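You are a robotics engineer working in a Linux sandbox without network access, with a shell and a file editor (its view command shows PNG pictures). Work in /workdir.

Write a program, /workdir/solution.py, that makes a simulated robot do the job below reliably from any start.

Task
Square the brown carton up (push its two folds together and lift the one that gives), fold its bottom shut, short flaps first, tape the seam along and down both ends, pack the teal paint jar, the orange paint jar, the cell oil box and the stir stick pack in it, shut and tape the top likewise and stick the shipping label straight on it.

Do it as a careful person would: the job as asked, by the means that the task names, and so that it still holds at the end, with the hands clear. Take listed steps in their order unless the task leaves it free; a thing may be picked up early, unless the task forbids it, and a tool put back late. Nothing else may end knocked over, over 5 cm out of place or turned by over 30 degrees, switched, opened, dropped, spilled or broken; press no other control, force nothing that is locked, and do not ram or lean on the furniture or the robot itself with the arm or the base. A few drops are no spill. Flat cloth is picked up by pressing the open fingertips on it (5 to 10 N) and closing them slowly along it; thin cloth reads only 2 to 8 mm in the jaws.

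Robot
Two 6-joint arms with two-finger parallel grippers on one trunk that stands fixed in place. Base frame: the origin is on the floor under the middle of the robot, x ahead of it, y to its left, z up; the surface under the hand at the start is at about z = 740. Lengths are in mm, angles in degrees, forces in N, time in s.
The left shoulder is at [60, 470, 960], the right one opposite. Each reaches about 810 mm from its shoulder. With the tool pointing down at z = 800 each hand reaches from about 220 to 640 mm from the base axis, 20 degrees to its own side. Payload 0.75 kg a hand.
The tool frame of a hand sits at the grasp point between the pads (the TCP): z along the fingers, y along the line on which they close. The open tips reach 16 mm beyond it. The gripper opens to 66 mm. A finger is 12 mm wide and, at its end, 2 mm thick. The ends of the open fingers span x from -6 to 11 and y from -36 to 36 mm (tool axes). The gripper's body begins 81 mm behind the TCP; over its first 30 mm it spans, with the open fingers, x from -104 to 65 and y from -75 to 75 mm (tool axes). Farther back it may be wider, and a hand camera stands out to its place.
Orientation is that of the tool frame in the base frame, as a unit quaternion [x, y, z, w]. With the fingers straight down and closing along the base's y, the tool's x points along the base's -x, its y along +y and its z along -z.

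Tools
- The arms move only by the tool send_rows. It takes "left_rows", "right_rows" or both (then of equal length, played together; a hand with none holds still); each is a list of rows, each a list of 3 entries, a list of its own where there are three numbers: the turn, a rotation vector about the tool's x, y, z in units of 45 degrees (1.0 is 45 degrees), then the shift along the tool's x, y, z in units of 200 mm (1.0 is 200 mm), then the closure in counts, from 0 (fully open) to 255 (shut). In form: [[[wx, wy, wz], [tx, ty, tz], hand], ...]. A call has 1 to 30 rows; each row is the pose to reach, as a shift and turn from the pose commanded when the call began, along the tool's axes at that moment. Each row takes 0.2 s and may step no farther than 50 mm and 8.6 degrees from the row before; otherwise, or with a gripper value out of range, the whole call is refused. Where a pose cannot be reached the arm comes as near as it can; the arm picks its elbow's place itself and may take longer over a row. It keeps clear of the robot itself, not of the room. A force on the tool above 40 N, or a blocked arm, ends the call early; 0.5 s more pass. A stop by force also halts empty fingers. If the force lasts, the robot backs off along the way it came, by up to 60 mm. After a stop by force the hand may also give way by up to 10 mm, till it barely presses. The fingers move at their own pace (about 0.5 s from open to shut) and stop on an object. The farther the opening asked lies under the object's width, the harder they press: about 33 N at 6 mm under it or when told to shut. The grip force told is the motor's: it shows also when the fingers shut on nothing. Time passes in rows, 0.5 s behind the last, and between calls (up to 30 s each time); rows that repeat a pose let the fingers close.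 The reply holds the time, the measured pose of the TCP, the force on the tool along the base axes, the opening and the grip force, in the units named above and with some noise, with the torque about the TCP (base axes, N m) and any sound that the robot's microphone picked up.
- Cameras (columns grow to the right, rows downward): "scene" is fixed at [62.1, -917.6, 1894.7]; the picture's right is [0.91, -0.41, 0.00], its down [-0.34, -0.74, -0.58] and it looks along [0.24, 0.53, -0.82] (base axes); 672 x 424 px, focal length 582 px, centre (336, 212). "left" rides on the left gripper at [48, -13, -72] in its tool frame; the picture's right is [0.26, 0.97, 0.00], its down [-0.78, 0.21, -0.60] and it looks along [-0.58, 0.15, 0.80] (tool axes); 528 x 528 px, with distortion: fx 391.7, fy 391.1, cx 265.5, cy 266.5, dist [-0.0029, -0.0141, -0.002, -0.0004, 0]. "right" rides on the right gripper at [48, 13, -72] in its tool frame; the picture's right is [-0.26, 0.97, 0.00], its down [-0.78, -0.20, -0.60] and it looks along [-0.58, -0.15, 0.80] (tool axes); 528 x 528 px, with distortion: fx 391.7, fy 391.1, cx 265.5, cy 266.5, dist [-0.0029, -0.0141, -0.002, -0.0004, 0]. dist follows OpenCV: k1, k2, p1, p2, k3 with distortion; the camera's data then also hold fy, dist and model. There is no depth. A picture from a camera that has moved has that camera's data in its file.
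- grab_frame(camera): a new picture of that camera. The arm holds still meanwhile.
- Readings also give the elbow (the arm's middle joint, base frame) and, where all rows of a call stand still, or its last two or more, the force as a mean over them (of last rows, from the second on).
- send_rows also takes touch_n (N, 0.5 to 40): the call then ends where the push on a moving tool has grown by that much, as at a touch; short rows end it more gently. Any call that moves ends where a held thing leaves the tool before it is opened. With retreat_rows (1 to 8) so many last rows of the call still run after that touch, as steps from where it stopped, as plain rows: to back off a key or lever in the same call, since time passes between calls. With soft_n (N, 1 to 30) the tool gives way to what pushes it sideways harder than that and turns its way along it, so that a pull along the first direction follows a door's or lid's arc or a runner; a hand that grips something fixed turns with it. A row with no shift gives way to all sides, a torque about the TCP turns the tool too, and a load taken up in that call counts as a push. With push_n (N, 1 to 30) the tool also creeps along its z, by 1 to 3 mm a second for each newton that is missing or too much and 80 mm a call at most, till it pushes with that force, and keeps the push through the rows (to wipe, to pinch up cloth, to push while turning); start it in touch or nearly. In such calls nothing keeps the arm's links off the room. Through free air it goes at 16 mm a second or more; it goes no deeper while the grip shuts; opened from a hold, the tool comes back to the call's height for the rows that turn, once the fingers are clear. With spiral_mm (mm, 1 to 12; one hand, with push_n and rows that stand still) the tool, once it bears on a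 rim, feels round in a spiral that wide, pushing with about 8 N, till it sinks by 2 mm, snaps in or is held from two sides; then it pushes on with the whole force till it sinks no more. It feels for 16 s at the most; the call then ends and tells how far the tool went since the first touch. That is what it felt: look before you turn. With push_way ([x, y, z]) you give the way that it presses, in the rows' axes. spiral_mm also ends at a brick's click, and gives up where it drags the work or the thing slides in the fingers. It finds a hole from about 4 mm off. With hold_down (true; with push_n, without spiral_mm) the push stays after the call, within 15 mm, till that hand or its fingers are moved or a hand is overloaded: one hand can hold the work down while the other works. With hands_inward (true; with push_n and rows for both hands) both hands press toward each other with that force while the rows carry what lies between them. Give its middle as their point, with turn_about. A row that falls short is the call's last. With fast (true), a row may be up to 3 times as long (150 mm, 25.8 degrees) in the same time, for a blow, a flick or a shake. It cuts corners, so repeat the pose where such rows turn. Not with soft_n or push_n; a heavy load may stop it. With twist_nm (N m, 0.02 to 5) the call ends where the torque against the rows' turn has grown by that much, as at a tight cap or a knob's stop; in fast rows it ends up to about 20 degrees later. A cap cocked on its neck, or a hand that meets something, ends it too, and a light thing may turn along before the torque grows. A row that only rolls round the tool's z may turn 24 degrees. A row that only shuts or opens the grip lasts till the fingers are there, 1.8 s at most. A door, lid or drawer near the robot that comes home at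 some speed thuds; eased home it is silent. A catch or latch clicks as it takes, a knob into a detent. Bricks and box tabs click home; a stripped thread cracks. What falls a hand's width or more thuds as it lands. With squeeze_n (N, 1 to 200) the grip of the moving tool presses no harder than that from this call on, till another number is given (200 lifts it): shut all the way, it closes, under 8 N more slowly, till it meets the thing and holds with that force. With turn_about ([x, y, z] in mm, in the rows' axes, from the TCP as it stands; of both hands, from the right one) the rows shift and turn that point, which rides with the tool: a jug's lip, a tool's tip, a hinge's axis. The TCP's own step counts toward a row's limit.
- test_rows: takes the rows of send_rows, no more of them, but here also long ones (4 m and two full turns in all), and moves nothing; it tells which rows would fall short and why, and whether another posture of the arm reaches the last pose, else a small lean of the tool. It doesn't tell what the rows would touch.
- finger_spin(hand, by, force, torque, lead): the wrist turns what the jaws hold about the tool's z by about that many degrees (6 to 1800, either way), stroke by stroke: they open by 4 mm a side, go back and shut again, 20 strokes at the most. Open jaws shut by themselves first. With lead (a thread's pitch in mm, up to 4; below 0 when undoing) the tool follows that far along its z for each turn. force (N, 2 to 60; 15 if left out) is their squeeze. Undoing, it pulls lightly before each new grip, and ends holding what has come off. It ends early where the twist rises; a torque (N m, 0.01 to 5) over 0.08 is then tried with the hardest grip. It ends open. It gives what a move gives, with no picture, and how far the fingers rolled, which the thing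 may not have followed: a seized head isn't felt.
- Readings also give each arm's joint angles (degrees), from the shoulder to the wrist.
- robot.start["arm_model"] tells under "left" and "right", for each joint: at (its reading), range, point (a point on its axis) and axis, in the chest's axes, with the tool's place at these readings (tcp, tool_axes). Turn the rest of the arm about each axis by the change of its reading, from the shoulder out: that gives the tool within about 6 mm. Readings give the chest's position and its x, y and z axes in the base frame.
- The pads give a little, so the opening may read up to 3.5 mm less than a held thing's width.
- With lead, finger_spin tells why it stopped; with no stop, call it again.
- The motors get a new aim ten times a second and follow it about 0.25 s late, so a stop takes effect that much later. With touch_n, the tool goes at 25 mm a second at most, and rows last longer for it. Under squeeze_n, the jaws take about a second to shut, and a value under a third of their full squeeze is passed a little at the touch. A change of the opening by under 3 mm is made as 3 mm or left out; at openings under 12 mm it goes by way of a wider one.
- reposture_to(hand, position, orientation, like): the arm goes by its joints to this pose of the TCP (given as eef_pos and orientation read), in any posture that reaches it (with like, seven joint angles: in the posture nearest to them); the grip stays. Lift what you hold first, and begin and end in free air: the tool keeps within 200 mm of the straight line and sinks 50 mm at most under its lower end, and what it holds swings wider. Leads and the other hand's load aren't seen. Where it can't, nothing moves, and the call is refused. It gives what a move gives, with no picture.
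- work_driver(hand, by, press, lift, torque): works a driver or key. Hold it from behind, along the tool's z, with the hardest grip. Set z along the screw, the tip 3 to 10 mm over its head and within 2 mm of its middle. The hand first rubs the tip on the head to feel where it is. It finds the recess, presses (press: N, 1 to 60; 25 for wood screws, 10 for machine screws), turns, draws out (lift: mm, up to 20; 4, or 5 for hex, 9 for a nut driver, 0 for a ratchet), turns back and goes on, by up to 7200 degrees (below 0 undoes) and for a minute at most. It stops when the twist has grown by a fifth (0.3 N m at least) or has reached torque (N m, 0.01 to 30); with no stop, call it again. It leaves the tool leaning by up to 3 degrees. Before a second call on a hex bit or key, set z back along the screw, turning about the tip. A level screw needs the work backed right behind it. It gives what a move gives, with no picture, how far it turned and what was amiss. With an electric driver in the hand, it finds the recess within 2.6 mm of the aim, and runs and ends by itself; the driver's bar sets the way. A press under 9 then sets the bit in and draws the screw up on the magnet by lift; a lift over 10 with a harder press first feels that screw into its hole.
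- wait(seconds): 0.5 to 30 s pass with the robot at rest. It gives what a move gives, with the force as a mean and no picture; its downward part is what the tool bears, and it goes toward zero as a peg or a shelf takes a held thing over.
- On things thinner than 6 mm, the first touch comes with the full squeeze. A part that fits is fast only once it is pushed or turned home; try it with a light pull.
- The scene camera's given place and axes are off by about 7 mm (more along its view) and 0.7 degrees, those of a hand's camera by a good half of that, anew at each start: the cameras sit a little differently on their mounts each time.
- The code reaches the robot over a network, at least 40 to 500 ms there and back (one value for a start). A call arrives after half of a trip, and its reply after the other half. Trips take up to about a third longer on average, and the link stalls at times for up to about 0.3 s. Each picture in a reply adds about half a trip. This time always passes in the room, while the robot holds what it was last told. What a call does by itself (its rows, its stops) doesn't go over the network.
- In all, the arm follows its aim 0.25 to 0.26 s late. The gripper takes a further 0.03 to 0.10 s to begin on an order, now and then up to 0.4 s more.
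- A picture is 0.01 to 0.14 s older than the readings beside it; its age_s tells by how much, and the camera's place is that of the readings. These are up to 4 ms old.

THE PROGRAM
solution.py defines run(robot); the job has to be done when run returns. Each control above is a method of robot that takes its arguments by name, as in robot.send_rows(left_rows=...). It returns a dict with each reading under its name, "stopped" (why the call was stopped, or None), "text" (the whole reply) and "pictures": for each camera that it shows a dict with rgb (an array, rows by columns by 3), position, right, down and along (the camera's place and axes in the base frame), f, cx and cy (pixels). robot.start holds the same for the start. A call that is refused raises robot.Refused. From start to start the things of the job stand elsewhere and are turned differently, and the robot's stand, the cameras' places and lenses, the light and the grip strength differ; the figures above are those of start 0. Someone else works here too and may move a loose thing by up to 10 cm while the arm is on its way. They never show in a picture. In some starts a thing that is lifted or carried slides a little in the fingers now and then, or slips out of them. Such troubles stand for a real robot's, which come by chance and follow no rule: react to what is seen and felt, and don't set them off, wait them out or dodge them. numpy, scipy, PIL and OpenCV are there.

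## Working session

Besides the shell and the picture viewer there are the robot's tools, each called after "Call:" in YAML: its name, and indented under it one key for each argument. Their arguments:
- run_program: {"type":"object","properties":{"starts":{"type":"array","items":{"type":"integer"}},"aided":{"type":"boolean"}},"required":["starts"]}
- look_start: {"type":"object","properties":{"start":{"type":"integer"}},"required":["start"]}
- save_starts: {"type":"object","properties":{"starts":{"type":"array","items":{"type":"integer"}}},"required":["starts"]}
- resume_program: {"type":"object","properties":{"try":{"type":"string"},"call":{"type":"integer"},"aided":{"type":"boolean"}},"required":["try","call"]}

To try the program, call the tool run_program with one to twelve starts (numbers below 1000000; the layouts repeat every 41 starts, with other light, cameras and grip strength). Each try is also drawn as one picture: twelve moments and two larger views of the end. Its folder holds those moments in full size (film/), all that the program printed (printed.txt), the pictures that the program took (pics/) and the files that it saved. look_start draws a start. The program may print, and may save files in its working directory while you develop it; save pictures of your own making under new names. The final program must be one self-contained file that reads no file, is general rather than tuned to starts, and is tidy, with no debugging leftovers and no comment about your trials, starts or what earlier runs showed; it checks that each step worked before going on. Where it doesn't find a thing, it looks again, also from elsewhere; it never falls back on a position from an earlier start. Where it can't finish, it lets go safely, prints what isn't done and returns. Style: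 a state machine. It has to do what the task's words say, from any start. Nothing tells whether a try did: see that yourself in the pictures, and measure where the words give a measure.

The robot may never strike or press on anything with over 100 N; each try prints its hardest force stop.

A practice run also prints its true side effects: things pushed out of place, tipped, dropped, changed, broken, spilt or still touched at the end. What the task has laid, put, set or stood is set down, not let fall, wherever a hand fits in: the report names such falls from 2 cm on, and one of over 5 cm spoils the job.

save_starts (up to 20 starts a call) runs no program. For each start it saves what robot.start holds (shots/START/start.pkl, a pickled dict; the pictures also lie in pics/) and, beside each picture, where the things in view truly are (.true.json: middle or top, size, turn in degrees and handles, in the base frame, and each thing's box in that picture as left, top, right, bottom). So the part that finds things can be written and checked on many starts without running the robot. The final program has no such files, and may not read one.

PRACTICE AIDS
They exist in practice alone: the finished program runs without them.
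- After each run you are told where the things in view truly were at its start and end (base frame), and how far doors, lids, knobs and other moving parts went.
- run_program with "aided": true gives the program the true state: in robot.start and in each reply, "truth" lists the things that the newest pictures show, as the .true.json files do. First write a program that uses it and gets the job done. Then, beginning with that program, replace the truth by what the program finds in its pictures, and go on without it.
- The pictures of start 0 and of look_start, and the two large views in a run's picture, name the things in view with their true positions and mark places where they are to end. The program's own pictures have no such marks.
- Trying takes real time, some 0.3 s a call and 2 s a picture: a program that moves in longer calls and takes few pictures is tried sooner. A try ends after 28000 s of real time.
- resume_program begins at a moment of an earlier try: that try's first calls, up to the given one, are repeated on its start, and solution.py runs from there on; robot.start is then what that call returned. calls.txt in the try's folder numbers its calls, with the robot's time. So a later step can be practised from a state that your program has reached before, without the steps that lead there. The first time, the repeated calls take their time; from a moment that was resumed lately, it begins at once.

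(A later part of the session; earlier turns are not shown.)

Call:
run_program:
  starts: [92,99,85,88,93,97,107,110,114,118]
  aided: true

```text
start 92: the program ran to its end; ended at 1797 s after 910 calls; force stops 0; side effects: none; picture: runs/123_start92/film.png
truly, at the start (base frame, mm): brown carton middle [395.0, -99.0, 742.0], turned -103.0 degrees; teal paint jar middle [437.0, 214.0, 769.0], turned -93.0 degrees; brown carton inside top [351.0, -89.0, 818.0], turned -103.0 degrees; orange paint jar middle [432.0, 114.0, 769.0], turned -93.0 degrees; cell oil box middle [338.0, 233.0, 766.0], turned -93.0 degrees; stir stick pack middle [333.0, 131.0, 761.0], turned -93.0 degrees; shipping label middle [546.0, 94.0, 815.0], turned -105.0 degrees; brown carton left bottom flap middle [318.0, -51.0, 748.0], turned to 0.0 degrees (shut 90.0, open 0.0); order board middle [380.0, 166.0, 744.0], turned -93.0 degrees; brown carton front bottom flap middle [308.0, -80.0, 742.0], turned to 0.0 degrees (shut 90.0, open 0.0); brown carton left wall middle [401.0, -70.0, 748.0], turned to 2.0 degrees (shut 90.0, open 0.0); brown carton back bottom flap middle [275.0, -226.0, 751.0], turned to 0.0 degrees (shut 90.0, open 0.0); brown carton right bottom flap middle [273.0, -256.0, 744.0], turned to -0.0 degrees (shut 90.0, open 0.0); brown carton back wall middle [362.0, -245.0, 751.0], turned to 178.0 degrees (shut 90.0, open 0.0); brown carton left top flap middle [484.0, -88.0, 748.0], turned to 0.0 degrees (shut 90.0, open 0.0); brown carton right wall middle [355.0, -275.0, 744.0], turned to 2.0 degrees (shut 90.0, open 0.0)
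truly, at the end (base frame, mm): brown carton middle [401.0, -100.0, 792.0], turned -36.0 degrees; shipping label middle [377.0, -137.0, 845.0], turned -130.0 degrees; red tape gun middle [431.0, -503.0, 777.0], turned 12.0 degrees; tape gun board middle [429.0, -511.0, 744.0], turned -81.0 degrees; brown carton back top flap middle [337.0, -196.0, 843.0], turned to 90.5 degrees (shut 90.0, open 0.0); brown carton right top flap middle [413.0, -205.0, 834.0], turned to 97.1 degrees (shut 90.0, open 0.0); brown carton back wall middle [314.0, -227.0, 792.0], turned to 91.8 degrees (shut 90.0, open 0.0); brown carton right wall middle [444.0, -227.0, 792.0], turned to 88.2 degrees (shut 90.0, open 0.0); brown carton front top flap middle [379.0, -131.0, 843.0], turned to 90.4 degrees (shut 90.0, open 0.0)
truly, parts that move: brown carton left bottom flap turns from 90 (shut) to 0 (open) degrees: 0 at the start, 0 to 156.7 on the way, 89.7 at the end; brown carton front bottom flap turns from 90 (shut) to 0 (open) degrees: 0 at the start, -4 to 90.4 on the way, 90 at the end; brown carton left wall turns from 90 (shut) to 0 (open) degrees: 2 at the start, 2 to 135 on the way, 88.2 at the end; brown carton back bottom flap turns from 90 (shut) to 0 (open) degrees: 0 at the start, -17.1 to 90.6 on the way, 90 at the end; brown carton right bottom flap turns from 90 (shut) to 0 (open) degrees: -0 at the start, -0.1 to 169 on the way, 89.7 at the end; brown carton back wall turns from 90 (shut) to 0 (open) degrees: 178 at the start, 45 to 178 on the way, 91.8 at the end; brown carton left top flap turns from 90 (shut) to 0 (open) degrees: 0 at the start, 0 to 163.8 on the way, 93.1 at the end; brown carton right wall turns from 90 (shut) to 0 (open) degrees: 2 at the start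, 2 to 135 on the way, 88.2 at the end

start 99: the program ran to its end; ended at 1755 s after 1000 calls; force stops 0; side effects: none; picture: runs/123_start99/film.png
truly, at the start (base frame, mm): brown carton middle [446.0, -241.0, 742.0], turned -112.0 degrees; teal paint jar middle [429.0, 70.0, 769.0], turned -79.0 degrees; brown carton inside top [405.0, -224.0, 818.0], turned -112.0 degrees; orange paint jar middle [449.0, -28.0, 769.0], turned -79.0 degrees; cell oil box middle [328.0, 65.0, 766.0], turned -79.0 degrees; stir stick pack middle [349.0, -36.0, 761.0], turned -79.0 degrees; shipping label middle [582.0, -40.0, 815.0], turned -69.0 degrees; brown carton back bottom flap middle [307.0, -346.0, 751.0], turned to 0.0 degrees (shut 90.0, open 0.0); brown carton back wall middle [389.0, -380.0, 751.0], turned to 178.0 degrees (shut 90.0, open 0.0); brown carton front bottom flap middle [364.0, -207.0, 742.0], turned to 0.0 degrees (shut 90.0, open 0.0); brown carton left bottom flap middle [379.0, -181.0, 748.0], turned to 0.0 degrees (shut 90.0, open 0.0); order board middle [385.0, 10.0, 744.0], turned -79.0 degrees; brown carton back top flap middle [471.0, -413.0, 751.0], turned to 0.0 degrees (shut 90.0, open 0.0); brown carton left wall middle [457.0, -213.0, 748.0], turned to 2.0 degrees (shut 90.0, open 0.0); brown carton front top flap middle [528.0, -275.0, 742.0], turned to 0.0 degrees (shut 90.0, open 0.0); brown carton left top flap middle [536.0, -245.0, 748.0], turned to 0.0 degrees (shut 90.0, open 0.0)
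truly, at the end (base frame, mm): brown carton middle [408.0, -258.0, 792.0], turned -42.0 degrees; shipping label middle [376.0, -288.0, 845.0], turned 46.0 degrees; brown carton back top flap middle [334.0, -347.0, 843.0], turned to 90.4 degrees (shut 90.0, open 0.0); brown carton front top flap middle [383.0, -287.0, 843.0], turned to 90.4 degrees (shut 90.0, open 0.0); brown carton back wall middle [308.0, -375.0, 792.0], turned to 91.7 degrees (shut 90.0, open 0.0); brown carton left top flap middle [308.0, -270.0, 838.0], turned to 91.5 degrees (shut 90.0, open 0.0); red tape gun middle [451.0, -641.0, 777.0], turned 21.0 degrees; brown carton left wall middle [279.0, -245.0, 792.0], turned to 88.3 degrees (shut 90.0, open 0.0); tape gun board middle [453.0, -656.0, 744.0], turned -74.0 degrees
truly, parts that move: brown carton back bottom flap turns from 90 (shut) to 0 (open) degrees: 0 at the start, -17.8 to 90.5 on the way, 90 at the end; brown carton back wall turns from 90 (shut) to 0 (open) degrees: 178 at the start, 45 to 178 on the way, 91.7 at the end; brown carton front bottom flap turns from 90 (shut) to 0 (open) degrees: 0 at the start, -2.5 to 90.4 on the way, 90 at the end; brown carton left bottom flap turns from 90 (shut) to 0 (open) degrees: 0 at the start, 0 to 153 on the way, 89.7 at the end; brown carton back top flap turns from 90 (shut) to 0 (open) degrees: 0 at the start, -1.6 to 90.5 on the way, 90.4 at the end; brown carton left wall turns from 90 (shut) to 0 (open) degrees: 2 at the start, 2 to 135 on the way, 88.3 at the end; brown carton front top flap turns from 90 (shut) to 0 (open) degrees: 0 at the start, -1.1 to 90.5 on the way, 90.4 at the end; brown carton left top flap turns from 90 (shut) to 0 (open) degrees: 0 at the start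, 0 to 159.7 on the way, 91.5 at the end

start 85: the program ran to its end; ended at 1766 s after 1008 calls; force stops 0; side effects: none; picture: runs/123_start85/film.png
truly, at the start (base frame, mm): brown carton middle [421.0, -201.0, 742.0], turned -100.0 degrees; teal paint jar middle [379.0, 29.0, 769.0], turned 82.0 degrees; brown carton inside top [377.0, -193.0, 818.0], turned -100.0 degrees; orange paint jar middle [392.0, 128.0, 769.0], turned 82.0 degrees; cell oil box middle [476.0, 0.0, 766.0], turned 82.0 degrees; stir stick pack middle [490.0, 102.0, 761.0], turned 82.0 degrees; shipping label middle [611.0, 68.0, 815.0], turned -93.0 degrees; order board middle [440.0, 71.0, 744.0], turned 82.0 degrees; brown carton left bottom flap middle [343.0, -156.0, 748.0], turned to 0.0 degrees (shut 90.0, open 0.0); brown carton front bottom flap middle [334.0, -185.0, 742.0], turned to 0.0 degrees (shut 90.0, open 0.0); brown carton left wall middle [426.0, -171.0, 748.0], turned to 2.0 degrees (shut 90.0, open 0.0); brown carton back bottom flap middle [307.0, -332.0, 751.0], turned to 0.0 degrees (shut 90.0, open 0.0); brown carton left top flap middle [510.0, -187.0, 748.0], turned to 0.0 degrees (shut 90.0, open 0.0); brown carton back wall middle [394.0, -348.0, 751.0], turned to 178.0 degrees (shut 90.0, open 0.0); brown carton right bottom flap middle [305.0, -363.0, 744.0], turned to -0.0 degrees (shut 90.0, open 0.0); brown carton front top flap middle [508.0, -217.0, 742.0], turned to 0.0 degrees (shut 90.0, open 0.0)
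truly, at the end (base frame, mm): brown carton middle [461.0, -131.0, 792.0], turned -38.0 degrees; shipping label middle [434.0, -165.0, 845.0], turned -130.0 degrees; brown carton back top flap middle [391.0, -223.0, 843.0], turned to 90.6 degrees (shut 90.0, open 0.0); brown carton right top flap middle [468.0, -234.0, 836.0], turned to 94.6 degrees (shut 90.0, open 0.0); brown carton back wall middle [367.0, -253.0, 792.0], turned to 90.3 degrees (shut 90.0, open 0.0); red tape gun middle [498.0, -606.0, 777.0], turned -4.0 degrees; brown carton right wall middle [498.0, -258.0, 792.0], turned to 89.7 degrees (shut 90.0, open 0.0); tape gun board middle [481.0, -614.0, 744.0], turned -98.0 degrees; brown carton front top flap middle [438.0, -161.0, 843.0], turned to 90.5 degrees (shut 90.0, open 0.0); brown carton left top flap middle [360.0, -149.0, 836.0], turned to 94.0 degrees (shut 90.0, open 0.0)
truly, parts that move: brown carton left bottom flap turns from 90 (shut) to 0 (open) degrees: 0 at the start, 0 to 163.9 on the way, 89.7 at the end; brown carton front bottom flap turns from 90 (shut) to 0 (open) degrees: 0 at the start, -3.4 to 90.5 on the way, 90 at the end; brown carton left wall turns from 90 (shut) to 0 (open) degrees: 2 at the start, 2 to 135 on the way, 89.7 at the end; brown carton back bottom flap turns from 90 (shut) to 0 (open) degrees: 0 at the start, -18.5 to 90.5 on the way, 90 at the end; brown carton left top flap turns from 90 (shut) to 0 (open) degrees: 0 at the start, -0.2 to 168.6 on the way, 94 at the end; brown carton back wall turns from 90 (shut) to 0 (open) degrees: 178 at the start, 45 to 178 on the way, 90.3 at the end; brown carton right bottom flap turns from 90 (shut) to 0 (open) degrees: -0 at the start, -0 to 165.4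 on the way, 89.7 at the end; brown carton front top flap turns from 90 (shut) to 0 (open) degrees: 0 at the start, -2.9 to 90.6 on the way, 90.5 at the end

start 88: the program ran to its end; ended at 1931 s after 910 calls; force stops 0; side effects: none; picture: runs/123_start88/film.png
truly, at the start (base frame, mm): brown carton middle [370.0, -148.0, 742.0], turned -75.0 degrees; teal paint jar middle [424.0, 224.0, 769.0], turned -90.0 degrees; brown carton inside top [327.0, -159.0, 818.0], turned -75.0 degrees; orange paint jar middle [424.0, 124.0, 769.0], turned -90.0 degrees; cell oil box middle [324.0, 239.0, 766.0], turned -90.0 degrees; stir stick pack middle [324.0, 136.0, 761.0], turned -90.0 degrees; shipping label middle [546.0, 136.0, 815.0], turned -82.0 degrees; brown carton left wall middle [362.0, -118.0, 748.0], turned to 2.0 degrees (shut 90.0, open 0.0); brown carton left bottom flap middle [280.0, -140.0, 748.0], turned to 0.0 degrees (shut 90.0, open 0.0); brown carton front bottom flap middle [284.0, -170.0, 742.0], turned to 0.0 degrees (shut 90.0, open 0.0); order board middle [369.0, 174.0, 744.0], turned -90.0 degrees; brown carton left top flap middle [444.0, -97.0, 748.0], turned to 0.0 degrees (shut 90.0, open 0.0); brown carton front top flap middle [456.0, -125.0, 742.0], turned to 0.0 degrees (shut 90.0, open 0.0); brown carton back wall middle [408.0, -293.0, 751.0], turned to 178.0 degrees (shut 90.0, open 0.0); brown carton back bottom flap middle [322.0, -315.0, 751.0], turned to 0.0 degrees (shut 90.0, open 0.0); brown carton back top flap middle [494.0, -270.0, 751.0], turned to 0.0 degrees (shut 90.0, open 0.0)
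truly, at the end (base frame, mm): brown carton middle [406.0, -102.0, 792.0], turned -37.0 degrees; shipping label middle [381.0, -138.0, 845.0], turned -130.0 degrees; red tape gun middle [453.0, -553.0, 777.0], turned 9.0 degrees; tape gun board middle [435.0, -502.0, 744.0], turned -76.0 degrees; brown carton back top flap middle [339.0, -196.0, 843.0], turned to 90.6 degrees (shut 90.0, open 0.0); brown carton right top flap middle [416.0, -206.0, 833.0], turned to 98.8 degrees (shut 90.0, open 0.0); brown carton back wall middle [316.0, -227.0, 792.0], turned to 91.4 degrees (shut 90.0, open 0.0); brown carton front top flap middle [383.0, -132.0, 843.0], turned to 90.5 degrees (shut 90.0, open 0.0); rumpled yellow t-shirt middle [607.0, 333.0, 776.0], its own corners (two of the hem, then the upper outer ends) [[607.0, 413.0, 742.0], [618.0, 340.0, 742.0], [515.0, 286.0, 741.0], [690.0, 388.0, 741.0]], the middle of its top edge [594.0, 251.0, 745.0], 19% lying open
truly, parts that move: brown carton left wall turns from 90 (shut) to 0 (open) degrees: 2 at the start, 2 to 135 on the way, 88.6 at the end; brown carton left bottom flap turns from 90 (shut) to 0 (open) degrees: 0 at the start, 0 to 155.6 on the way, 89.7 at the end; brown carton front bottom flap turns from 90 (shut) to 0 (open) degrees: 0 at the start, -2.2 to 90.5 on the way, 90 at the end; brown carton left top flap turns from 90 (shut) to 0 (open) degrees: 0 at the start, 0 to 160.5 on the way, 93.5 at the end; brown carton front top flap turns from 90 (shut) to 0 (open) degrees: 0 at the start, -1.9 to 90.6 on the way, 90.5 at the end; brown carton back wall turns from 90 (shut) to 0 (open) degrees: 178 at the start, 45 to 178 on the way, 91.4 at the end; brown carton back bottom flap turns from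 90 (shut) to 0 (open) degrees: 0 at the start, -16.4 to 90.7 on the way, 90 at the end; brown carton back top flap turns from 90 (shut) to 0 (open) degrees: 0 at the start, -1.5 to 90.7 on the way, 90.6 at the end

start 93: the program ran to its end; ended at 575 s after 259 calls; force stops 0; side effects: none; picture: runs/123_start93/film.png
truly, at the start (base frame, mm): brown carton middle [384.0, -130.0, 742.0], turned -94.0 degrees; teal paint jar middle [420.0, 173.0, 769.0], turned -90.0 degrees; brown carton inside top [339.0, -127.0, 818.0], turned -94.0 degrees; orange paint jar middle [420.0, 73.0, 769.0], turned -90.0 degrees; cell oil box middle [320.0, 188.0, 766.0], turned -90.0 degrees; stir stick pack middle [320.0, 85.0, 761.0], turned -90.0 degrees; shipping label middle [554.0, 53.0, 815.0], turned -90.0 degrees; brown carton left bottom flap middle [301.0, -94.0, 748.0], turned to 0.0 degrees (shut 90.0, open 0.0); order board middle [365.0, 123.0, 744.0], turned -90.0 degrees; brown carton left wall middle [386.0, -100.0, 748.0], turned to 2.0 degrees (shut 90.0, open 0.0); brown carton front bottom flap middle [295.0, -124.0, 742.0], turned to 0.0 degrees (shut 90.0, open 0.0); brown carton back bottom flap middle [285.0, -273.0, 751.0], turned to 0.0 degrees (shut 90.0, open 0.0); brown carton left top flap middle [471.0, -105.0, 748.0], turned to 0.0 degrees (shut 90.0, open 0.0); brown carton back wall middle [374.0, -279.0, 751.0], turned to 178.0 degrees (shut 90.0, open 0.0); brown carton front top flap middle [473.0, -136.0, 742.0], turned to 0.0 degrees (shut 90.0, open 0.0); brown carton right bottom flap middle [287.0, -304.0, 744.0], turned to -0.0 degrees (shut 90.0, open 0.0)
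truly, at the end (base frame, mm): brown carton middle [388.0, -137.0, 742.0], turned -93.0 degrees; teal paint jar middle [423.0, 204.0, 769.0], turned -90.0 degrees; brown carton inside top [344.0, -135.0, 818.0], turned -93.0 degrees; orange paint jar middle [385.0, 85.0, 769.0], turned -82.0 degrees; cell oil box middle [324.0, 220.0, 766.0], turned -90.0 degrees; stir stick pack middle [323.0, 117.0, 761.0], turned -90.0 degrees; shipping label middle [554.0, 53.0, 815.0], turned -90.0 degrees; red tape gun middle [439.0, -568.0, 777.0], turned 2.0 degrees; tape gun board middle [440.0, -577.0, 744.0], turned -90.0 degrees; brown carton right wall middle [380.0, -317.0, 744.0], turned to 2.0 degrees (shut 90.0, open 0.0); brown carton back wall middle [381.0, -286.0, 751.0], turned to 178.0 degrees (shut 90.0, open 0.0); brown carton right bottom flap middle [295.0, -313.0, 744.0], turned to -0.0 degrees (shut 90.0, open 0.0); brown carton right top flap middle [465.0, -320.0, 744.0], turned to -0.0 degrees (shut 90.0, open 0.0); brown carton back bottom flap middle [293.0, -282.0, 751.0], turned to 0.4 degrees (shut 90.0, open 0.0); brown carton back top flap middle [470.0, -290.0, 751.0], turned to 0.4 degrees (shut 90.0, open 0.0)
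truly, parts that move: brown carton left bottom flap turns from 90 (shut) to 0 (open) degrees: 0 at the start, 0 to 0.3 on the way, 0.3 at the end; brown carton left wall turns from 90 (shut) to 0 (open) degrees: 2 at the start, 2 to 2.1 on the way, 2 at the end; brown carton front bottom flap turns from 90 (shut) to 0 (open) degrees: 0 at the start, 0 to 0.1 on the way, 0 at the end; brown carton back bottom flap turns from 90 (shut) to 0 (open) degrees: 0 at the start, 0 to 0.4 on the way, 0.4 at the end; brown carton left top flap turns from 90 (shut) to 0 (open) degrees: 0 at the start, 0 to 0.3 on the way, 0.3 at the end; brown carton back wall turns from 90 (shut) to 0 (open) degrees: 178 at the start, 177.9 to 178 on the way, 178 at the end; brown carton front top flap turns from 90 (shut) to 0 (open) degrees: 0 at the start, 0 to 0.4 on the way, 0.1 at the end; brown carton right bottom flap turns from 90 (shut) to 0 (open) degrees: -0 at the start, -0 to 0.1 on the way, -0 at the end

start 97: the program ran to its end; ended at 1930 s after 870 calls; force stops 0; side effects: none; picture: runs/123_start97/film.png
truly, at the start (base frame, mm): brown carton middle [367.0, -124.0, 742.0], turned -90.0 degrees; teal paint jar middle [408.0, 65.0, 769.0], turned 162.0 degrees; brown carton inside top [322.0, -125.0, 818.0], turned -90.0 degrees; orange paint jar middle [313.0, 95.0, 769.0], turned 162.0 degrees; cell oil box middle [453.0, 155.0, 766.0], turned 162.0 degrees; stir stick pack middle [355.0, 187.0, 761.0], turned 162.0 degrees; shipping label middle [570.0, 107.0, 815.0], turned -75.0 degrees; order board middle [377.0, 132.0, 744.0], turned 162.0 degrees; brown carton left wall middle [366.0, -94.0, 748.0], turned to 2.0 degrees (shut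 90.0, open 0.0); brown carton left top flap middle [451.0, -94.0, 748.0], turned to 0.0 degrees (shut 90.0, open 0.0); brown carton front top flap middle [456.0, -124.0, 742.0], turned to 0.0 degrees (shut 90.0, open 0.0); brown carton back wall middle [368.0, -274.0, 751.0], turned to 178.0 degrees (shut 90.0, open 0.0); brown carton left bottom flap middle [282.0, -95.0, 748.0], turned to 0.0 degrees (shut 90.0, open 0.0); brown carton front bottom flap middle [278.0, -125.0, 742.0], turned to 0.0 degrees (shut 90.0, open 0.0); brown carton back top flap middle [456.0, -274.0, 751.0], turned to 0.0 degrees (shut 90.0, open 0.0); brown carton back bottom flap middle [279.0, -275.0, 751.0], turned to 0.0 degrees (shut 90.0, open 0.0)
truly, at the end (base frame, mm): brown carton middle [404.0, -100.0, 792.0], turned -37.0 degrees; shipping label middle [377.0, -137.0, 844.0], turned -129.0 degrees; red tape gun middle [475.0, -475.0, 777.0], turned 5.0 degrees; tape gun board middle [468.0, -489.0, 744.0], turned -94.0 degrees; brown carton back top flap middle [336.0, -193.0, 842.0], turned to 90.9 degrees (shut 90.0, open 0.0); brown carton back wall middle [313.0, -223.0, 792.0], turned to 90.4 degrees (shut 90.0, open 0.0); brown carton right wall middle [444.0, -226.0, 792.0], turned to 89.6 degrees (shut 90.0, open 0.0); brown carton front top flap middle [382.0, -130.0, 842.0], turned to 91.0 degrees (shut 90.0, open 0.0); rumpled yellow t-shirt middle [607.0, 333.0, 776.0], its own corners (two of the hem, then the upper outer ends) [[607.0, 413.0, 742.0], [618.0, 340.0, 742.0], [515.0, 286.0, 741.0], [690.0, 388.0, 741.0]], the middle of its top edge [594.0, 251.0, 745.0], 19% lying open
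truly, parts that move: brown carton left wall turns from 90 (shut) to 0 (open) degrees: 2 at the start, 2 to 135 on the way, 89.6 at the end; brown carton left top flap turns from 90 (shut) to 0 (open) degrees: 0 at the start, 0 to 166.7 on the way, 100.9 at the end; brown carton front top flap turns from 90 (shut) to 0 (open) degrees: 0 at the start, -1.4 to 91.1 on the way, 91 at the end; brown carton back wall turns from 90 (shut) to 0 (open) degrees: 178 at the start, 45 to 178 on the way, 90.4 at the end; brown carton left bottom flap turns from 90 (shut) to 0 (open) degrees: 0 at the start, 0 to 154.9 on the way, 89.7 at the end; brown carton front bottom flap turns from 90 (shut) to 0 (open) degrees: 0 at the start, -4.3 to 90.7 on the way, 90 at the end; brown carton back top flap turns from 90 (shut) to 0 (open) degrees: 0 at the start, -2.2 to 91 on the way, 90.9 at the end; brown carton back bottom flap turns from 90 (shut) to 0 (open) degrees: 0 at the start, -18.8 to 90.7 on the way, 90 at the end

start 107: the program ran to its end; ended at 1664 s after 947 calls; force stops 3, the hardest at 50 N; side effects: order board was pushed out of place; picture: runs/123_start107/film.png
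truly, at the start (base frame, mm): brown carton middle [433.0, -253.0, 742.0], turned -110.0 degrees; teal paint jar middle [423.0, 110.0, 769.0], turned -83.0 degrees; brown carton inside top [391.0, -238.0, 818.0], turned -110.0 degrees; orange paint jar middle [435.0, 11.0, 769.0], turned -83.0 degrees; cell oil box middle [322.0, 112.0, 766.0], turned -83.0 degrees; stir stick pack middle [335.0, 10.0, 761.0], turned -83.0 degrees; shipping label middle [562.0, 7.0, 815.0], turned -90.0 degrees; brown carton back wall middle [383.0, -394.0, 751.0], turned to 178.0 degrees (shut 90.0, open 0.0); brown carton back bottom flap middle [299.0, -364.0, 751.0], turned to 0.0 degrees (shut 90.0, open 0.0); order board middle [375.0, 54.0, 744.0], turned -83.0 degrees; brown carton front bottom flap middle [349.0, -223.0, 742.0], turned to 0.0 degrees (shut 90.0, open 0.0); brown carton left wall middle [443.0, -224.0, 748.0], turned to 2.0 degrees (shut 90.0, open 0.0); brown carton left bottom flap middle [363.0, -196.0, 748.0], turned to 0.0 degrees (shut 90.0, open 0.0); brown carton back top flap middle [466.0, -424.0, 751.0], turned to 0.0 degrees (shut 90.0, open 0.0); brown carton left top flap middle [523.0, -253.0, 748.0], turned to 0.0 degrees (shut 90.0, open 0.0); brown carton front top flap middle [517.0, -282.0, 742.0], turned to 0.0 degrees (shut 90.0, open 0.0)
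truly, at the end (base frame, mm): brown carton middle [455.0, -209.0, 792.0], turned -79.0 degrees; teal paint jar middle [429.0, -231.0, 767.0], turned -80.0 degrees; orange paint jar middle [334.0, -239.0, 766.0], turned 97.0 degrees; cell oil box middle [367.0, -205.0, 797.0], turned 48.0 degrees; stir stick pack middle [390.0, -178.0, 760.0], turned 12.0 degrees; shipping label middle [562.0, 7.0, 815.0], turned -90.0 degrees; brown carton right top flap middle [394.0, -288.0, 833.0], turned to 99.3 degrees (shut 90.0, open 0.0); brown carton back top flap middle [304.0, -232.0, 881.0], turned to 0.6 degrees (shut 90.0, open 0.0); brown carton right wall middle [400.0, -326.0, 792.0], turned to 92.2 degrees (shut 90.0, open 0.0); brown carton front top flap middle [456.0, -209.0, 881.0], turned to -0.5 degrees (shut 90.0, open 0.0); red tape gun middle [440.0, -616.0, 777.0], turned -5.0 degrees; brown carton back wall middle [304.0, -233.0, 793.0], turned to 87.8 degrees (shut 90.0, open 0.0); tape gun board middle [420.0, -626.0, 744.0], turned -92.0 degrees; brown carton left top flap middle [364.0, -148.0, 859.0], turned to 59.1 degrees (shut 90.0, open 0.0); brown carton right bottom flap middle [394.0, -288.0, 746.0], turned to 89.7 degrees (shut 90.0, open 0.0)
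truly, parts that move: brown carton back wall turns from 90 (shut) to 0 (open) degrees: 178 at the start, 45 to 178 on the way, 87.8 at the end; brown carton back bottom flap turns from 90 (shut) to 0 (open) degrees: 0 at the start, -17.6 to 90.5 on the way, 89.9 at the end; brown carton front bottom flap turns from 90 (shut) to 0 (open) degrees: 0 at the start, -2 to 90.5 on the way, 89.9 at the end; brown carton left wall turns from 90 (shut) to 0 (open) degrees: 2 at the start, 2 to 135 on the way, 92.2 at the end; brown carton left bottom flap turns from 90 (shut) to 0 (open) degrees: 0 at the start, 0 to 167 on the way, 89.7 at the end; brown carton back top flap turns from 90 (shut) to 0 (open) degrees: 0 at the start, -0.4 to 4.7 on the way, 0.6 at the end; brown carton left top flap turns from 90 (shut) to 0 (open) degrees: 0 at the start, -0.3 to 103.9 on the way, 59.1 at the end; brown carton front top flap turns from 90 (shut) to 0 (open) degrees: 0 at the start, -2.9 to 4.4 on the way, -0.5 at the end

start 110: the program ran to its end; ended at 1238 s after 642 calls; force stops 0; side effects: order board was pushed out of place; picture: runs/123_start110/film.png
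truly, at the start (base frame, mm): brown carton middle [461.0, -124.0, 742.0], turned -88.0 degrees; teal paint jar middle [490.0, 182.0, 769.0], turned -103.0 degrees; brown carton inside top [417.0, -126.0, 818.0], turned -88.0 degrees; orange paint jar middle [468.0, 85.0, 769.0], turned -103.0 degrees; cell oil box middle [395.0, 219.0, 766.0], turned -103.0 degrees; stir stick pack middle [373.0, 118.0, 761.0], turned -103.0 degrees; shipping label middle [621.0, 131.0, 815.0], turned -83.0 degrees; brown carton left bottom flap middle [375.0, -98.0, 748.0], turned to 0.0 degrees (shut 90.0, open 0.0); order board middle [425.0, 146.0, 744.0], turned -103.0 degrees; brown carton front bottom flap middle [372.0, -128.0, 742.0], turned to 0.0 degrees (shut 90.0, open 0.0); brown carton left wall middle [460.0, -94.0, 748.0], turned to 2.0 degrees (shut 90.0, open 0.0); brown carton back bottom flap middle [379.0, -278.0, 751.0], turned to 0.0 degrees (shut 90.0, open 0.0); brown carton right bottom flap middle [384.0, -308.0, 744.0], turned to -0.0 degrees (shut 90.0, open 0.0); brown carton back wall middle [467.0, -274.0, 751.0], turned to 178.0 degrees (shut 90.0, open 0.0); brown carton left top flap middle [545.0, -91.0, 748.0], turned to 0.0 degrees (shut 90.0, open 0.0); brown carton front top flap middle [550.0, -121.0, 742.0], turned to 0.0 degrees (shut 90.0, open 0.0)
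truly, at the end (base frame, mm): brown carton middle [472.0, -211.0, 792.0], turned -84.0 degrees; orange paint jar middle [445.0, -54.0, 761.0], turned -100.0 degrees; cell oil box middle [401.0, 278.0, 766.0], turned -105.0 degrees; stir stick pack middle [376.0, 178.0, 761.0], turned -104.0 degrees; shipping label middle [621.0, 131.0, 815.0], turned -83.0 degrees; brown carton right top flap middle [407.0, -327.0, 877.0], turned to -0.0 degrees (shut 90.0, open 0.0); brown carton back top flap middle [319.0, -229.0, 881.0], turned to -0.3 degrees (shut 90.0, open 0.0); brown carton right wall middle [407.0, -327.0, 792.0], turned to 89.4 degrees (shut 90.0, open 0.0); brown carton front top flap middle [472.0, -211.0, 881.0], turned to 0.4 degrees (shut 90.0, open 0.0); red tape gun middle [489.0, -515.0, 777.0], turned 1.0 degrees; tape gun board middle [484.0, -521.0, 744.0], turned -90.0 degrees; brown carton back wall middle [320.0, -229.0, 792.0], turned to 90.6 degrees (shut 90.0, open 0.0); brown carton left top flap middle [385.0, -114.0, 877.0], turned to 0.0 degrees (shut 90.0, open 0.0)
truly, parts that move: brown carton left bottom flap turns from 90 (shut) to 0 (open) degrees: 0 at the start, 0 to 153.8 on the way, 90.8 at the end; brown carton front bottom flap turns from 90 (shut) to 0 (open) degrees: 0 at the start, -3.1 to 90.5 on the way, 90.4 at the end; brown carton left wall turns from 90 (shut) to 0 (open) degrees: 2 at the start, 2 to 135 on the way, 89.4 at the end; brown carton back bottom flap turns from 90 (shut) to 0 (open) degrees: 0 at the start, -17.6 to 90.6 on the way, 90.4 at the end; brown carton right bottom flap turns from 90 (shut) to 0 (open) degrees: -0 at the start, -0 to 167.8 on the way, 90.3 at the end; brown carton back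 wall turns from 90 (shut) to 0 (open) degrees: 178 at the start, 45 to 178 on the way, 90.6 at the end; brown carton left top flap turns from 90 (shut) to 0 (open) degrees: 0 at the start, 0 to 0 on the way, 0 at the end; brown carton front top flap turns from 90 (shut) to 0 (open) degrees: 0 at the start, -1.7 to 3.9 on the way, 0.4 at the end

start 114: the program ran to its end; ended at 2193 s after 1055 calls; force stops 0; side effects: none; picture: runs/123_start114/film.png
truly, at the start (base frame, mm): brown carton middle [449.0, -116.0, 742.0], turned -84.0 degrees; teal paint jar middle [334.0, 62.0, 769.0], turned 92.0 degrees; brown carton inside top [404.0, -121.0, 818.0], turned -84.0 degrees; orange paint jar middle [330.0, 161.0, 769.0], turned 92.0 degrees; cell oil box middle [435.0, 51.0, 766.0], turned 92.0 degrees; stir stick pack middle [430.0, 154.0, 761.0], turned 92.0 degrees; shipping label middle [580.0, 117.0, 815.0], turned -97.0 degrees; brown carton left bottom flap middle [361.0, -96.0, 748.0], turned to 0.0 degrees (shut 90.0, open 0.0); brown carton front bottom flap middle [360.0, -126.0, 742.0], turned to 0.0 degrees (shut 90.0, open 0.0); brown carton back bottom flap middle [377.0, -275.0, 751.0], turned to 0.0 degrees (shut 90.0, open 0.0); brown carton left wall middle [445.0, -86.0, 748.0], turned to 2.0 degrees (shut 90.0, open 0.0); brown carton right bottom flap middle [384.0, -304.0, 744.0], turned to -0.0 degrees (shut 90.0, open 0.0); brown carton back wall middle [465.0, -265.0, 751.0], turned to 178.0 degrees (shut 90.0, open 0.0); order board middle [387.0, 114.0, 744.0], turned 92.0 degrees; brown carton right wall middle [468.0, -295.0, 744.0], turned to 2.0 degrees (shut 90.0, open 0.0); brown carton left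 top flap middle [530.0, -77.0, 748.0], turned to 0.0 degrees (shut 90.0, open 0.0)
truly, at the end (base frame, mm): red tape gun middle [443.0, -507.0, 777.0], turned 6.0 degrees; tape gun board middle [439.0, -507.0, 744.0], turned -91.0 degrees; brown carton right top flap middle [411.0, -207.0, 834.0], turned to 98.1 degrees (shut 90.0, open 0.0); brown carton back top flap middle [336.0, -195.0, 843.0], turned to 90.5 degrees (shut 90.0, open 0.0); brown carton right wall middle [441.0, -229.0, 792.0], turned to 87.4 degrees (shut 90.0, open 0.0); brown carton back wall middle [312.0, -225.0, 792.0], turned to 92.6 degrees (shut 90.0, open 0.0); brown carton front top flap middle [379.0, -130.0, 843.0], turned to 90.4 degrees (shut 90.0, open 0.0); rumpled yellow t-shirt middle [607.0, 333.0, 776.0], its own corners (two of the hem, then the upper outer ends) [[607.0, 413.0, 742.0], [618.0, 340.0, 742.0], [515.0, 286.0, 741.0], [690.0, 388.0, 741.0]], the middle of its top edge [594.0, 251.0, 745.0], 19% lying open
truly, parts that move: brown carton left bottom flap turns from 90 (shut) to 0 (open) degrees: 0 at the start, 0 to 156.5 on the way, 89.7 at the end; brown carton front bottom flap turns from 90 (shut) to 0 (open) degrees: 0 at the start, -3.4 to 90.4 on the way, 89.9 at the end; brown carton back bottom flap turns from 90 (shut) to 0 (open) degrees: 0 at the start, -22.4 to 90.4 on the way, 89.9 at the end; brown carton left wall turns from 90 (shut) to 0 (open) degrees: 2 at the start, 2 to 135 on the way, 87.4 at the end; brown carton right bottom flap turns from 90 (shut) to 0 (open) degrees: -0 at the start, -0 to 161.2 on the way, 89.7 at the end; brown carton back wall turns from 90 (shut) to 0 (open) degrees: 178 at the start, 45 to 178 on the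 way, 92.6 at the end; brown carton right wall turns from 90 (shut) to 0 (open) degrees: 2 at the start, 2 to 135 on the way, 87.4 at the end; brown carton left top flap turns from 90 (shut) to 0 (open) degrees: 0 at the start, 0 to 168 on the way, 95.7 at the end

start 118: the program ran to its end; ended at 1691 s after 979 calls; force stops 0; side effects: none; picture: runs/123_start118/film.png
truly, at the start (base frame, mm): brown carton middle [406.0, -86.0, 742.0], turned -55.0 degrees; teal paint jar middle [413.0, 270.0, 769.0], turned -82.0 degrees; brown carton inside top [370.0, -111.0, 818.0], turned -55.0 degrees; orange paint jar middle [428.0, 171.0, 769.0], turned -82.0 degrees; cell oil box middle [312.0, 270.0, 766.0], turned -82.0 degrees; stir stick pack middle [327.0, 169.0, 761.0], turned -82.0 degrees; shipping label middle [580.0, 149.0, 815.0], turned -112.0 degrees; brown carton left bottom flap middle [319.0, -109.0, 748.0], turned to 0.0 degrees (shut 90.0, open 0.0); brown carton front bottom flap middle [333.0, -136.0, 742.0], turned to 0.0 degrees (shut 90.0, open 0.0); brown carton left wall middle [389.0, -61.0, 748.0], turned to 2.0 degrees (shut 90.0, open 0.0); order board middle [366.0, 213.0, 744.0], turned -82.0 degrees; brown carton left top flap middle [459.0, -13.0, 748.0], turned to 0.0 degrees (shut 90.0, open 0.0); rumpled yellow t-shirt middle [607.0, 333.0, 776.0], its own corners (two of the hem, then the upper outer ends) [[607.0, 413.0, 742.0], [618.0, 341.0, 742.0], [514.0, 286.0, 741.0], [690.0, 388.0, 741.0]], the middle of its top edge [594.0, 251.0, 745.0], 19% lying open; brown carton back bottom flap middle [418.0, -259.0, 751.0], turned to 0.0 degrees (shut 90.0, open 0.0); brown carton front top flap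 middle [480.0, -35.0, 742.0], turned to 0.0 degrees (shut 90.0, open 0.0); brown carton back wall middle [491.0, -209.0, 751.0], turned to 178.0 degrees (shut 90.0, open 0.0)
truly, at the end (base frame, mm): brown carton middle [403.0, -105.0, 792.0], turned -38.0 degrees; shipping label middle [379.0, -139.0, 845.0], turned -130.0 degrees; red tape gun middle [437.0, -500.0, 777.0], turned 11.0 degrees; tape gun board middle [431.0, -513.0, 744.0], turned -83.0 degrees; brown carton back top flap middle [334.0, -198.0, 843.0], turned to 90.5 degrees (shut 90.0, open 0.0); brown carton back wall middle [310.0, -228.0, 792.0], turned to 91.1 degrees (shut 90.0, open 0.0); brown carton front top flap middle [379.0, -135.0, 843.0], turned to 90.5 degrees (shut 90.0, open 0.0); rumpled yellow t-shirt middle [607.0, 333.0, 776.0], its own corners (two of the hem, then the upper outer ends) [[607.0, 413.0, 742.0], [618.0, 341.0, 742.0], [514.0, 286.0, 741.0], [690.0, 388.0, 741.0]], the middle of its top edge [594.0, 251.0, 745.0], 19% lying open
truly, parts that move: brown carton left bottom flap turns from 90 (shut) to 0 (open) degrees: 0 at the start, -1.1 to 155.1 on the way, 89.7 at the end; brown carton front bottom flap turns from 90 (shut) to 0 (open) degrees: 0 at the start, -2.1 to 90.5 on the way, 90 at the end; brown carton left wall turns from 90 (shut) to 0 (open) degrees: 2 at the start, 2 to 135 on the way, 88.9 at the end; brown carton left top flap turns from 90 (shut) to 0 (open) degrees: 0 at the start, -0.1 to 163.6 on the way, 93.5 at the end; brown carton back bottom flap turns from 90 (shut) to 0 (open) degrees: 0 at the start, -15.2 to 90.6 on the way, 90 at the end; brown carton front top flap turns from 90 (shut) to 0 (open) degrees: 0 at the start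, -1.8 to 90.6 on the way, 90.5 at the end; brown carton back wall turns from 90 (shut) to 0 (open) degrees: 178 at the start, 45 to 178 on the way, 91.1 at the end; brown carton back top flap turns from 90 (shut) to 0 (open) degrees: 0 at the start, -1.9 to 90.6 on the way, 90.5 at the end
```

```bash
cd /workdir; for r in runs/123_*; do echo $r; grep -E 'TROUBLE|FAILED|SHORT|thud|STOPPED' $r/log.txt | cut -c1-150; done
```

```text
runs/123_start107
! TROUBLE 398 tape bottom: the tape does not cover the seam ['74:168', '74:156', '00:24']
    STOPPED 783 stopped in row 1 (right hand): the force on the tool passed its limit at 50 N (the readings are from
! TROUBLE 785 fold top short flaps: stopped in row 1 (right hand): the force on the tool passed its limit at 50 N (the readings are from after the sto
    STOPPED 857 stopped in row 1 (right hand): the force on the tool passed its limit at 40 N (the readings are from
! TROUBLE 859 fold top short flaps: stopped in row 1 (right hand): the force on the tool passed its limit at 40 N (the readings are from after the sto
    STOPPED 934 stopped in row 2 (right hand): the force on the tool passed its limit at 40 N (the readings are from
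! TROUBLE 936 fold top short flaps: stopped in row 2 (right hand): the force on the tool passed its limit at 40 N (the readings are from after the sto
runs/123_start110
! TROUBLE 119 square up: a finger slipped over its fold ['70:68', '00:24']
! TROUBLE 156 square up: a finger slipped over its fold ['70:68', '00:24']
! TROUBLE 225 stand up: the opened carton seems to have moved ['70:122', '65:114']
    STOPPED 573 stopped in row 5 (right hand): the held thing left the tool; the commanded pose is now the measured 
! TROUBLE 575 pack orange jar: stopped in row 5 (right hand): the held thing left the tool; the commanded pose is now the measured one ['76:189', '76:
! TROUBLE 618 pack orange jar: the orange paint jar is not held ['76:189', '76:176', '76:105', '65:10']
! TROUBLE 636 pack orange jar: the orange paint jar is too close to the carton ['76:188', '76:148', '76:98', '76:140']
runs/123_start114
! TROUBLE 203 square up: the opened carton is not to be seen ['70:96', '65:96', '00:24']
    STOPPED 224 stopped in row 3 (left hand): the arm was blocked (hand on something outside); the commanded pose is
! TROUBLE 226 square up: stopped in row 3 (left hand): the arm was blocked (hand on something outside); the commanded pose is now the measured one ['7
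! TROUBLE 859 tape top: the carton seems to have moved ['74:166', '74:127', '65:138', '65:114']
! TROUBLE 1046 restore board: the order board is not to be seen ['68:174', '68:77', '65:96', '00:24']
runs/123_start118
    STOPPED 129 stopped in row 3 (left hand): the arm was blocked; the commanded pose is now the measured one
! TROUBLE 131 square up: stopped in row 3 (left hand): the arm was blocked; the commanded pose is now the measured one ['70:66', '70:61', '70:48', '20
    STOPPED 160 stopped in row 1 (left hand): the arm was blocked; the commanded pose is now the measured one
! TROUBLE 162 square up: stopped in row 1 (left hand): the arm was blocked; the commanded pose is now the measured one ['70:66', '70:63', '70:48', '20
runs/123_start85
! TROUBLE 373 tape bottom: the tape does not cover the seam ['74:168', '74:156', '00:24']
! TROUBLE 918 stick label: the label seems to have moved ['78:83', '78:55', '65:114']
runs/123_start88
! TROUBLE 120 square up: a finger slipped over its fold ['70:68', '00:24']
runs/123_start92
! TROUBLE 122 square up: a finger slipped over its fold ['70:68', '00:24']
runs/123_start93
! TROUBLE 158 square up: the opened carton is not to be seen ['70:96', '65:96', '00:24']
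    STOPPED 180 stopped in row 3 (left hand): the arm was blocked; the commanded pose is now the measured one
! TROUBLE 182 square up: stopped in row 3 (left hand): the arm was blocked; the commanded pose is now the measured one ['70:66', '70:61', '70:48', '20
! TROUBLE 256 square up: the opened carton is not to be seen ['70:96', '65:96', '00:24']
runs/123_start97
runs/123_start99
! TROUBLE 238 fold bottom short flaps: a short flap does not go in far enough ['72:93', '72:78', '00:24']
! TROUBLE 816 tape top: the carton seems to have moved ['74:166', '74:127', '65:138', '65:114']
```

```bash
cd /workdir && cat dev/l.sh; grep -E "cal agree|shift" runs/123_start{93,118,114,110,88,92,97}/log.txt | cut -c10-; A=1 dev/l.sh 123_start93 105 135 | cut -c1-120
```

```text
#!/bin/bash
# per-call lines: l.sh RUN FROM TO
d=$(ls -d /workdir/runs/$1* | head -1); grep '^#' $d/log.txt | awk -F'[# ]' -v a=$2 -v b=$3 '$2>=a&&$2<=b' | if [ -z "$A" ]; then sed 's/ W[0-9-].*//'; else cat; fi | cut -c1-${W:-150}
start93/log.txt:  cal agree 0.85 sd 0.02 table -0.5
start93/log.txt:  shift [1 0] spot [357 -120 740]
start118/log.txt:  cal agree 0.80 sd 0.03 table -0.5
start118/log.txt:  shift [-2 4] spot [354 -120 740]
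start114/log.txt:  cal agree 0.81 sd 0.02 table 3.2
start114/log.txt:  shift [1 -1] spot [354 -120 740]
start110/log.txt:  cal agree 0.80 sd 0.02 table -2.8
start110/log.txt:  shift [-2 4] spot [405 -120 740]
start88/log.txt:  cal agree 0.84 sd 0.02 table -2.5
start88/log.txt:  shift [-4 -3] spot [350 -120 740]
start92/log.txt:  cal agree 0.82 sd 0.02 table -2.2
start92/log.txt:  shift [8 -2] spot [360 -120 740]
start97/log.txt:  cal agree 0.84 sd 0.02 table -2.2
start97/log.txt:  shift [-4 -1] spot [350 -120 740]
#105 l [377 -14 744] e[2 0 1] F[-4 6 3] g0 r [350 -393 747] e[0 0 -1] F[0 0 3] g0 W2
#106 l [376 -13 743] e[1 0 1] F[-3 2 1] g0 W2
#107 l [374 -23 740] e[0 3 -2] F[-8 11 4] g0 r [351 -384 745] e[0 -4 -2] F[-4 -2 4] g0 W2
#108 l [374 -23 740] e[0 3 -2] F[-4 16 3] g0 r [351 -383 745] e[0 -4 -2] F[-1 -11 1] g0 W2
#109 l [374 -23 740] e[0 4 -3] F[-6 24 4] g0 r [351 -382 756] e[0 -2 -1] F[0 -16 -7] g0 W2
#110 l [375 -23 740] e[0 4 -3] F[-7 29 3] g0 r [352 -381 769] e[1 -1 0] F[2 -18 -6] g0 W2
#111 l [374 -23 740] e[0 4 -2] F[-6 33 4] g0 r [352 -380 784] e[0 0 0] F[-2 -24 -4] g0 W2
#112 l [373 -24 740] e[-1 2 -2] F[2 23 0] g0 r [353 -379 797] e[2 0 2] F[-3 -24 -5] g0 W2
#113 l [373 -24 740] e[-2 2 -3] F[-1 31 2] g0 r [353 -377 811] e[2 2 2] F[-3 -24 -3] g0 W2
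#114 l [380 -18 740] e[6 9 -2] F[-8 -4 5] g0 r [351 -404 742] e[0 -24 -5] F[-3 0 4] g0 W2
#115 l [420 31 740] e[44 45 -4] F[5 -11 -1] g0 r [349 -419 741] e[-1 -26 -4] F[-4 7 10] g0 W2
#116 l [420 27 740] e[45 40 -4] F[-4 6 7] g0 r [354 -416 744] e[4 -23 -1] F[0 -1 -4] g0 W2
#117 l [371 -16 742] e[-5 -2 -2] F[-5 7 5] g0 r [354 -397 745] e[3 -5 0] F[2 -1 -4] g0 W2
#118 l [375 -24 743] e[0 3 -1] F[-7 11 7] g0 r [354 -384 745] e[3 -5 0] F[-2 -1 1] g0 W2
#119 l [379 -16 740] e[4 10 -4] F[-11 0 7] g0 r [358 -403 745] e[7 -23 0] F[-1 1 2] g0 W2
#120 l [382 -13 740] e[7 13 -4] F[-6 0 4] g0 r [354 -398 751] e[3 -19 -5] F[2 0 -7] g0 W2
#121 l [397 -4 740] e[22 23 -4] F[-3 7 2] g0 r [352 -392 763] e[1 -13 -4] F[3 0 -7] g0 W2
#122 l [386 -14 741] e[11 12 -3] F[2 -2 1] g0 r [352 -387 779] e[1 -7 -2] F[0 -1 -8] g0 W2
#123 l [405 3 741] e[31 29 -3] F[-4 3 3] g0 r [368 -377 816] e[5 -21 -4] F[3 0 -4] g0 W2
#124 l [413 9 740] e[38 35 -4] F[-6 3 6] g0 r [371 -358 843] e[7 -26 -6] F[1 0 -6] g0 W2
#125 l [413 9 741] e[38 35 -3] F[-7 2 4] g0 r [376 -330 864] e[9 -27 -7] F[0 0 -6] g0 W2
#126 l [413 9 741] e[38 35 -3] F[-7 3 5] g0 r [379 -302 875] e[10 -27 -8] F[-5 -2 0] g0 W2
#127 l [426 26 759] e[41 41 -9] F[9 -9 -5] g0 r [378 -297 877] e[9 -25 -7] F[-6 -2 1] g0 W2
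#128 l [427 16 796] e[42 40 -11] F[9 -9 -4] g0 r [378 -295 877] e[9 -25 -7] F[-6 -2 0] g0 W2
#129 l [424 0 830] e[40 41 -15] F[5 -5 -6] g0 r [379 -288 879] e[10 -25 -7] F[-6 -2 0] g0 W2
#130 l [426 -21 861] e[44 38 -11] F[4 -3 -4] g0 r [380 -274 881] e[10 -24 -8] F[-6 -2 2] g0 W2
#131 l [423 -46 886] e[41 36 -11] F[-5 6 2] g0 r [382 -260 882] e[11 -23 -8] F[-6 -2 0] g0 W2
#132 l [431 -6 846] e[48 42 -10] F[6 -5 -2] g0 r [381 -277 880] e[11 -27 -9] F[6 2 -4] g0 W2
#133 l [437 28 790] e[52 49 -7] F[-3 2 3] g0 r [381 -287 879] e[12 -33 -9] F[5 2 -2] g0 W2
#134 l [447 37 756] e[61 51 7] F[-3 2 13] g0 r [382 -296 878] e[13 -36 -9] F[8 3 -2] g0 W2
#135 l [438 34 753] e[63 54 -4] F[9 -9 -3] g0 r [373 -360 880] e[8 -35 -7] F[7 2 -3] g0 W2
```

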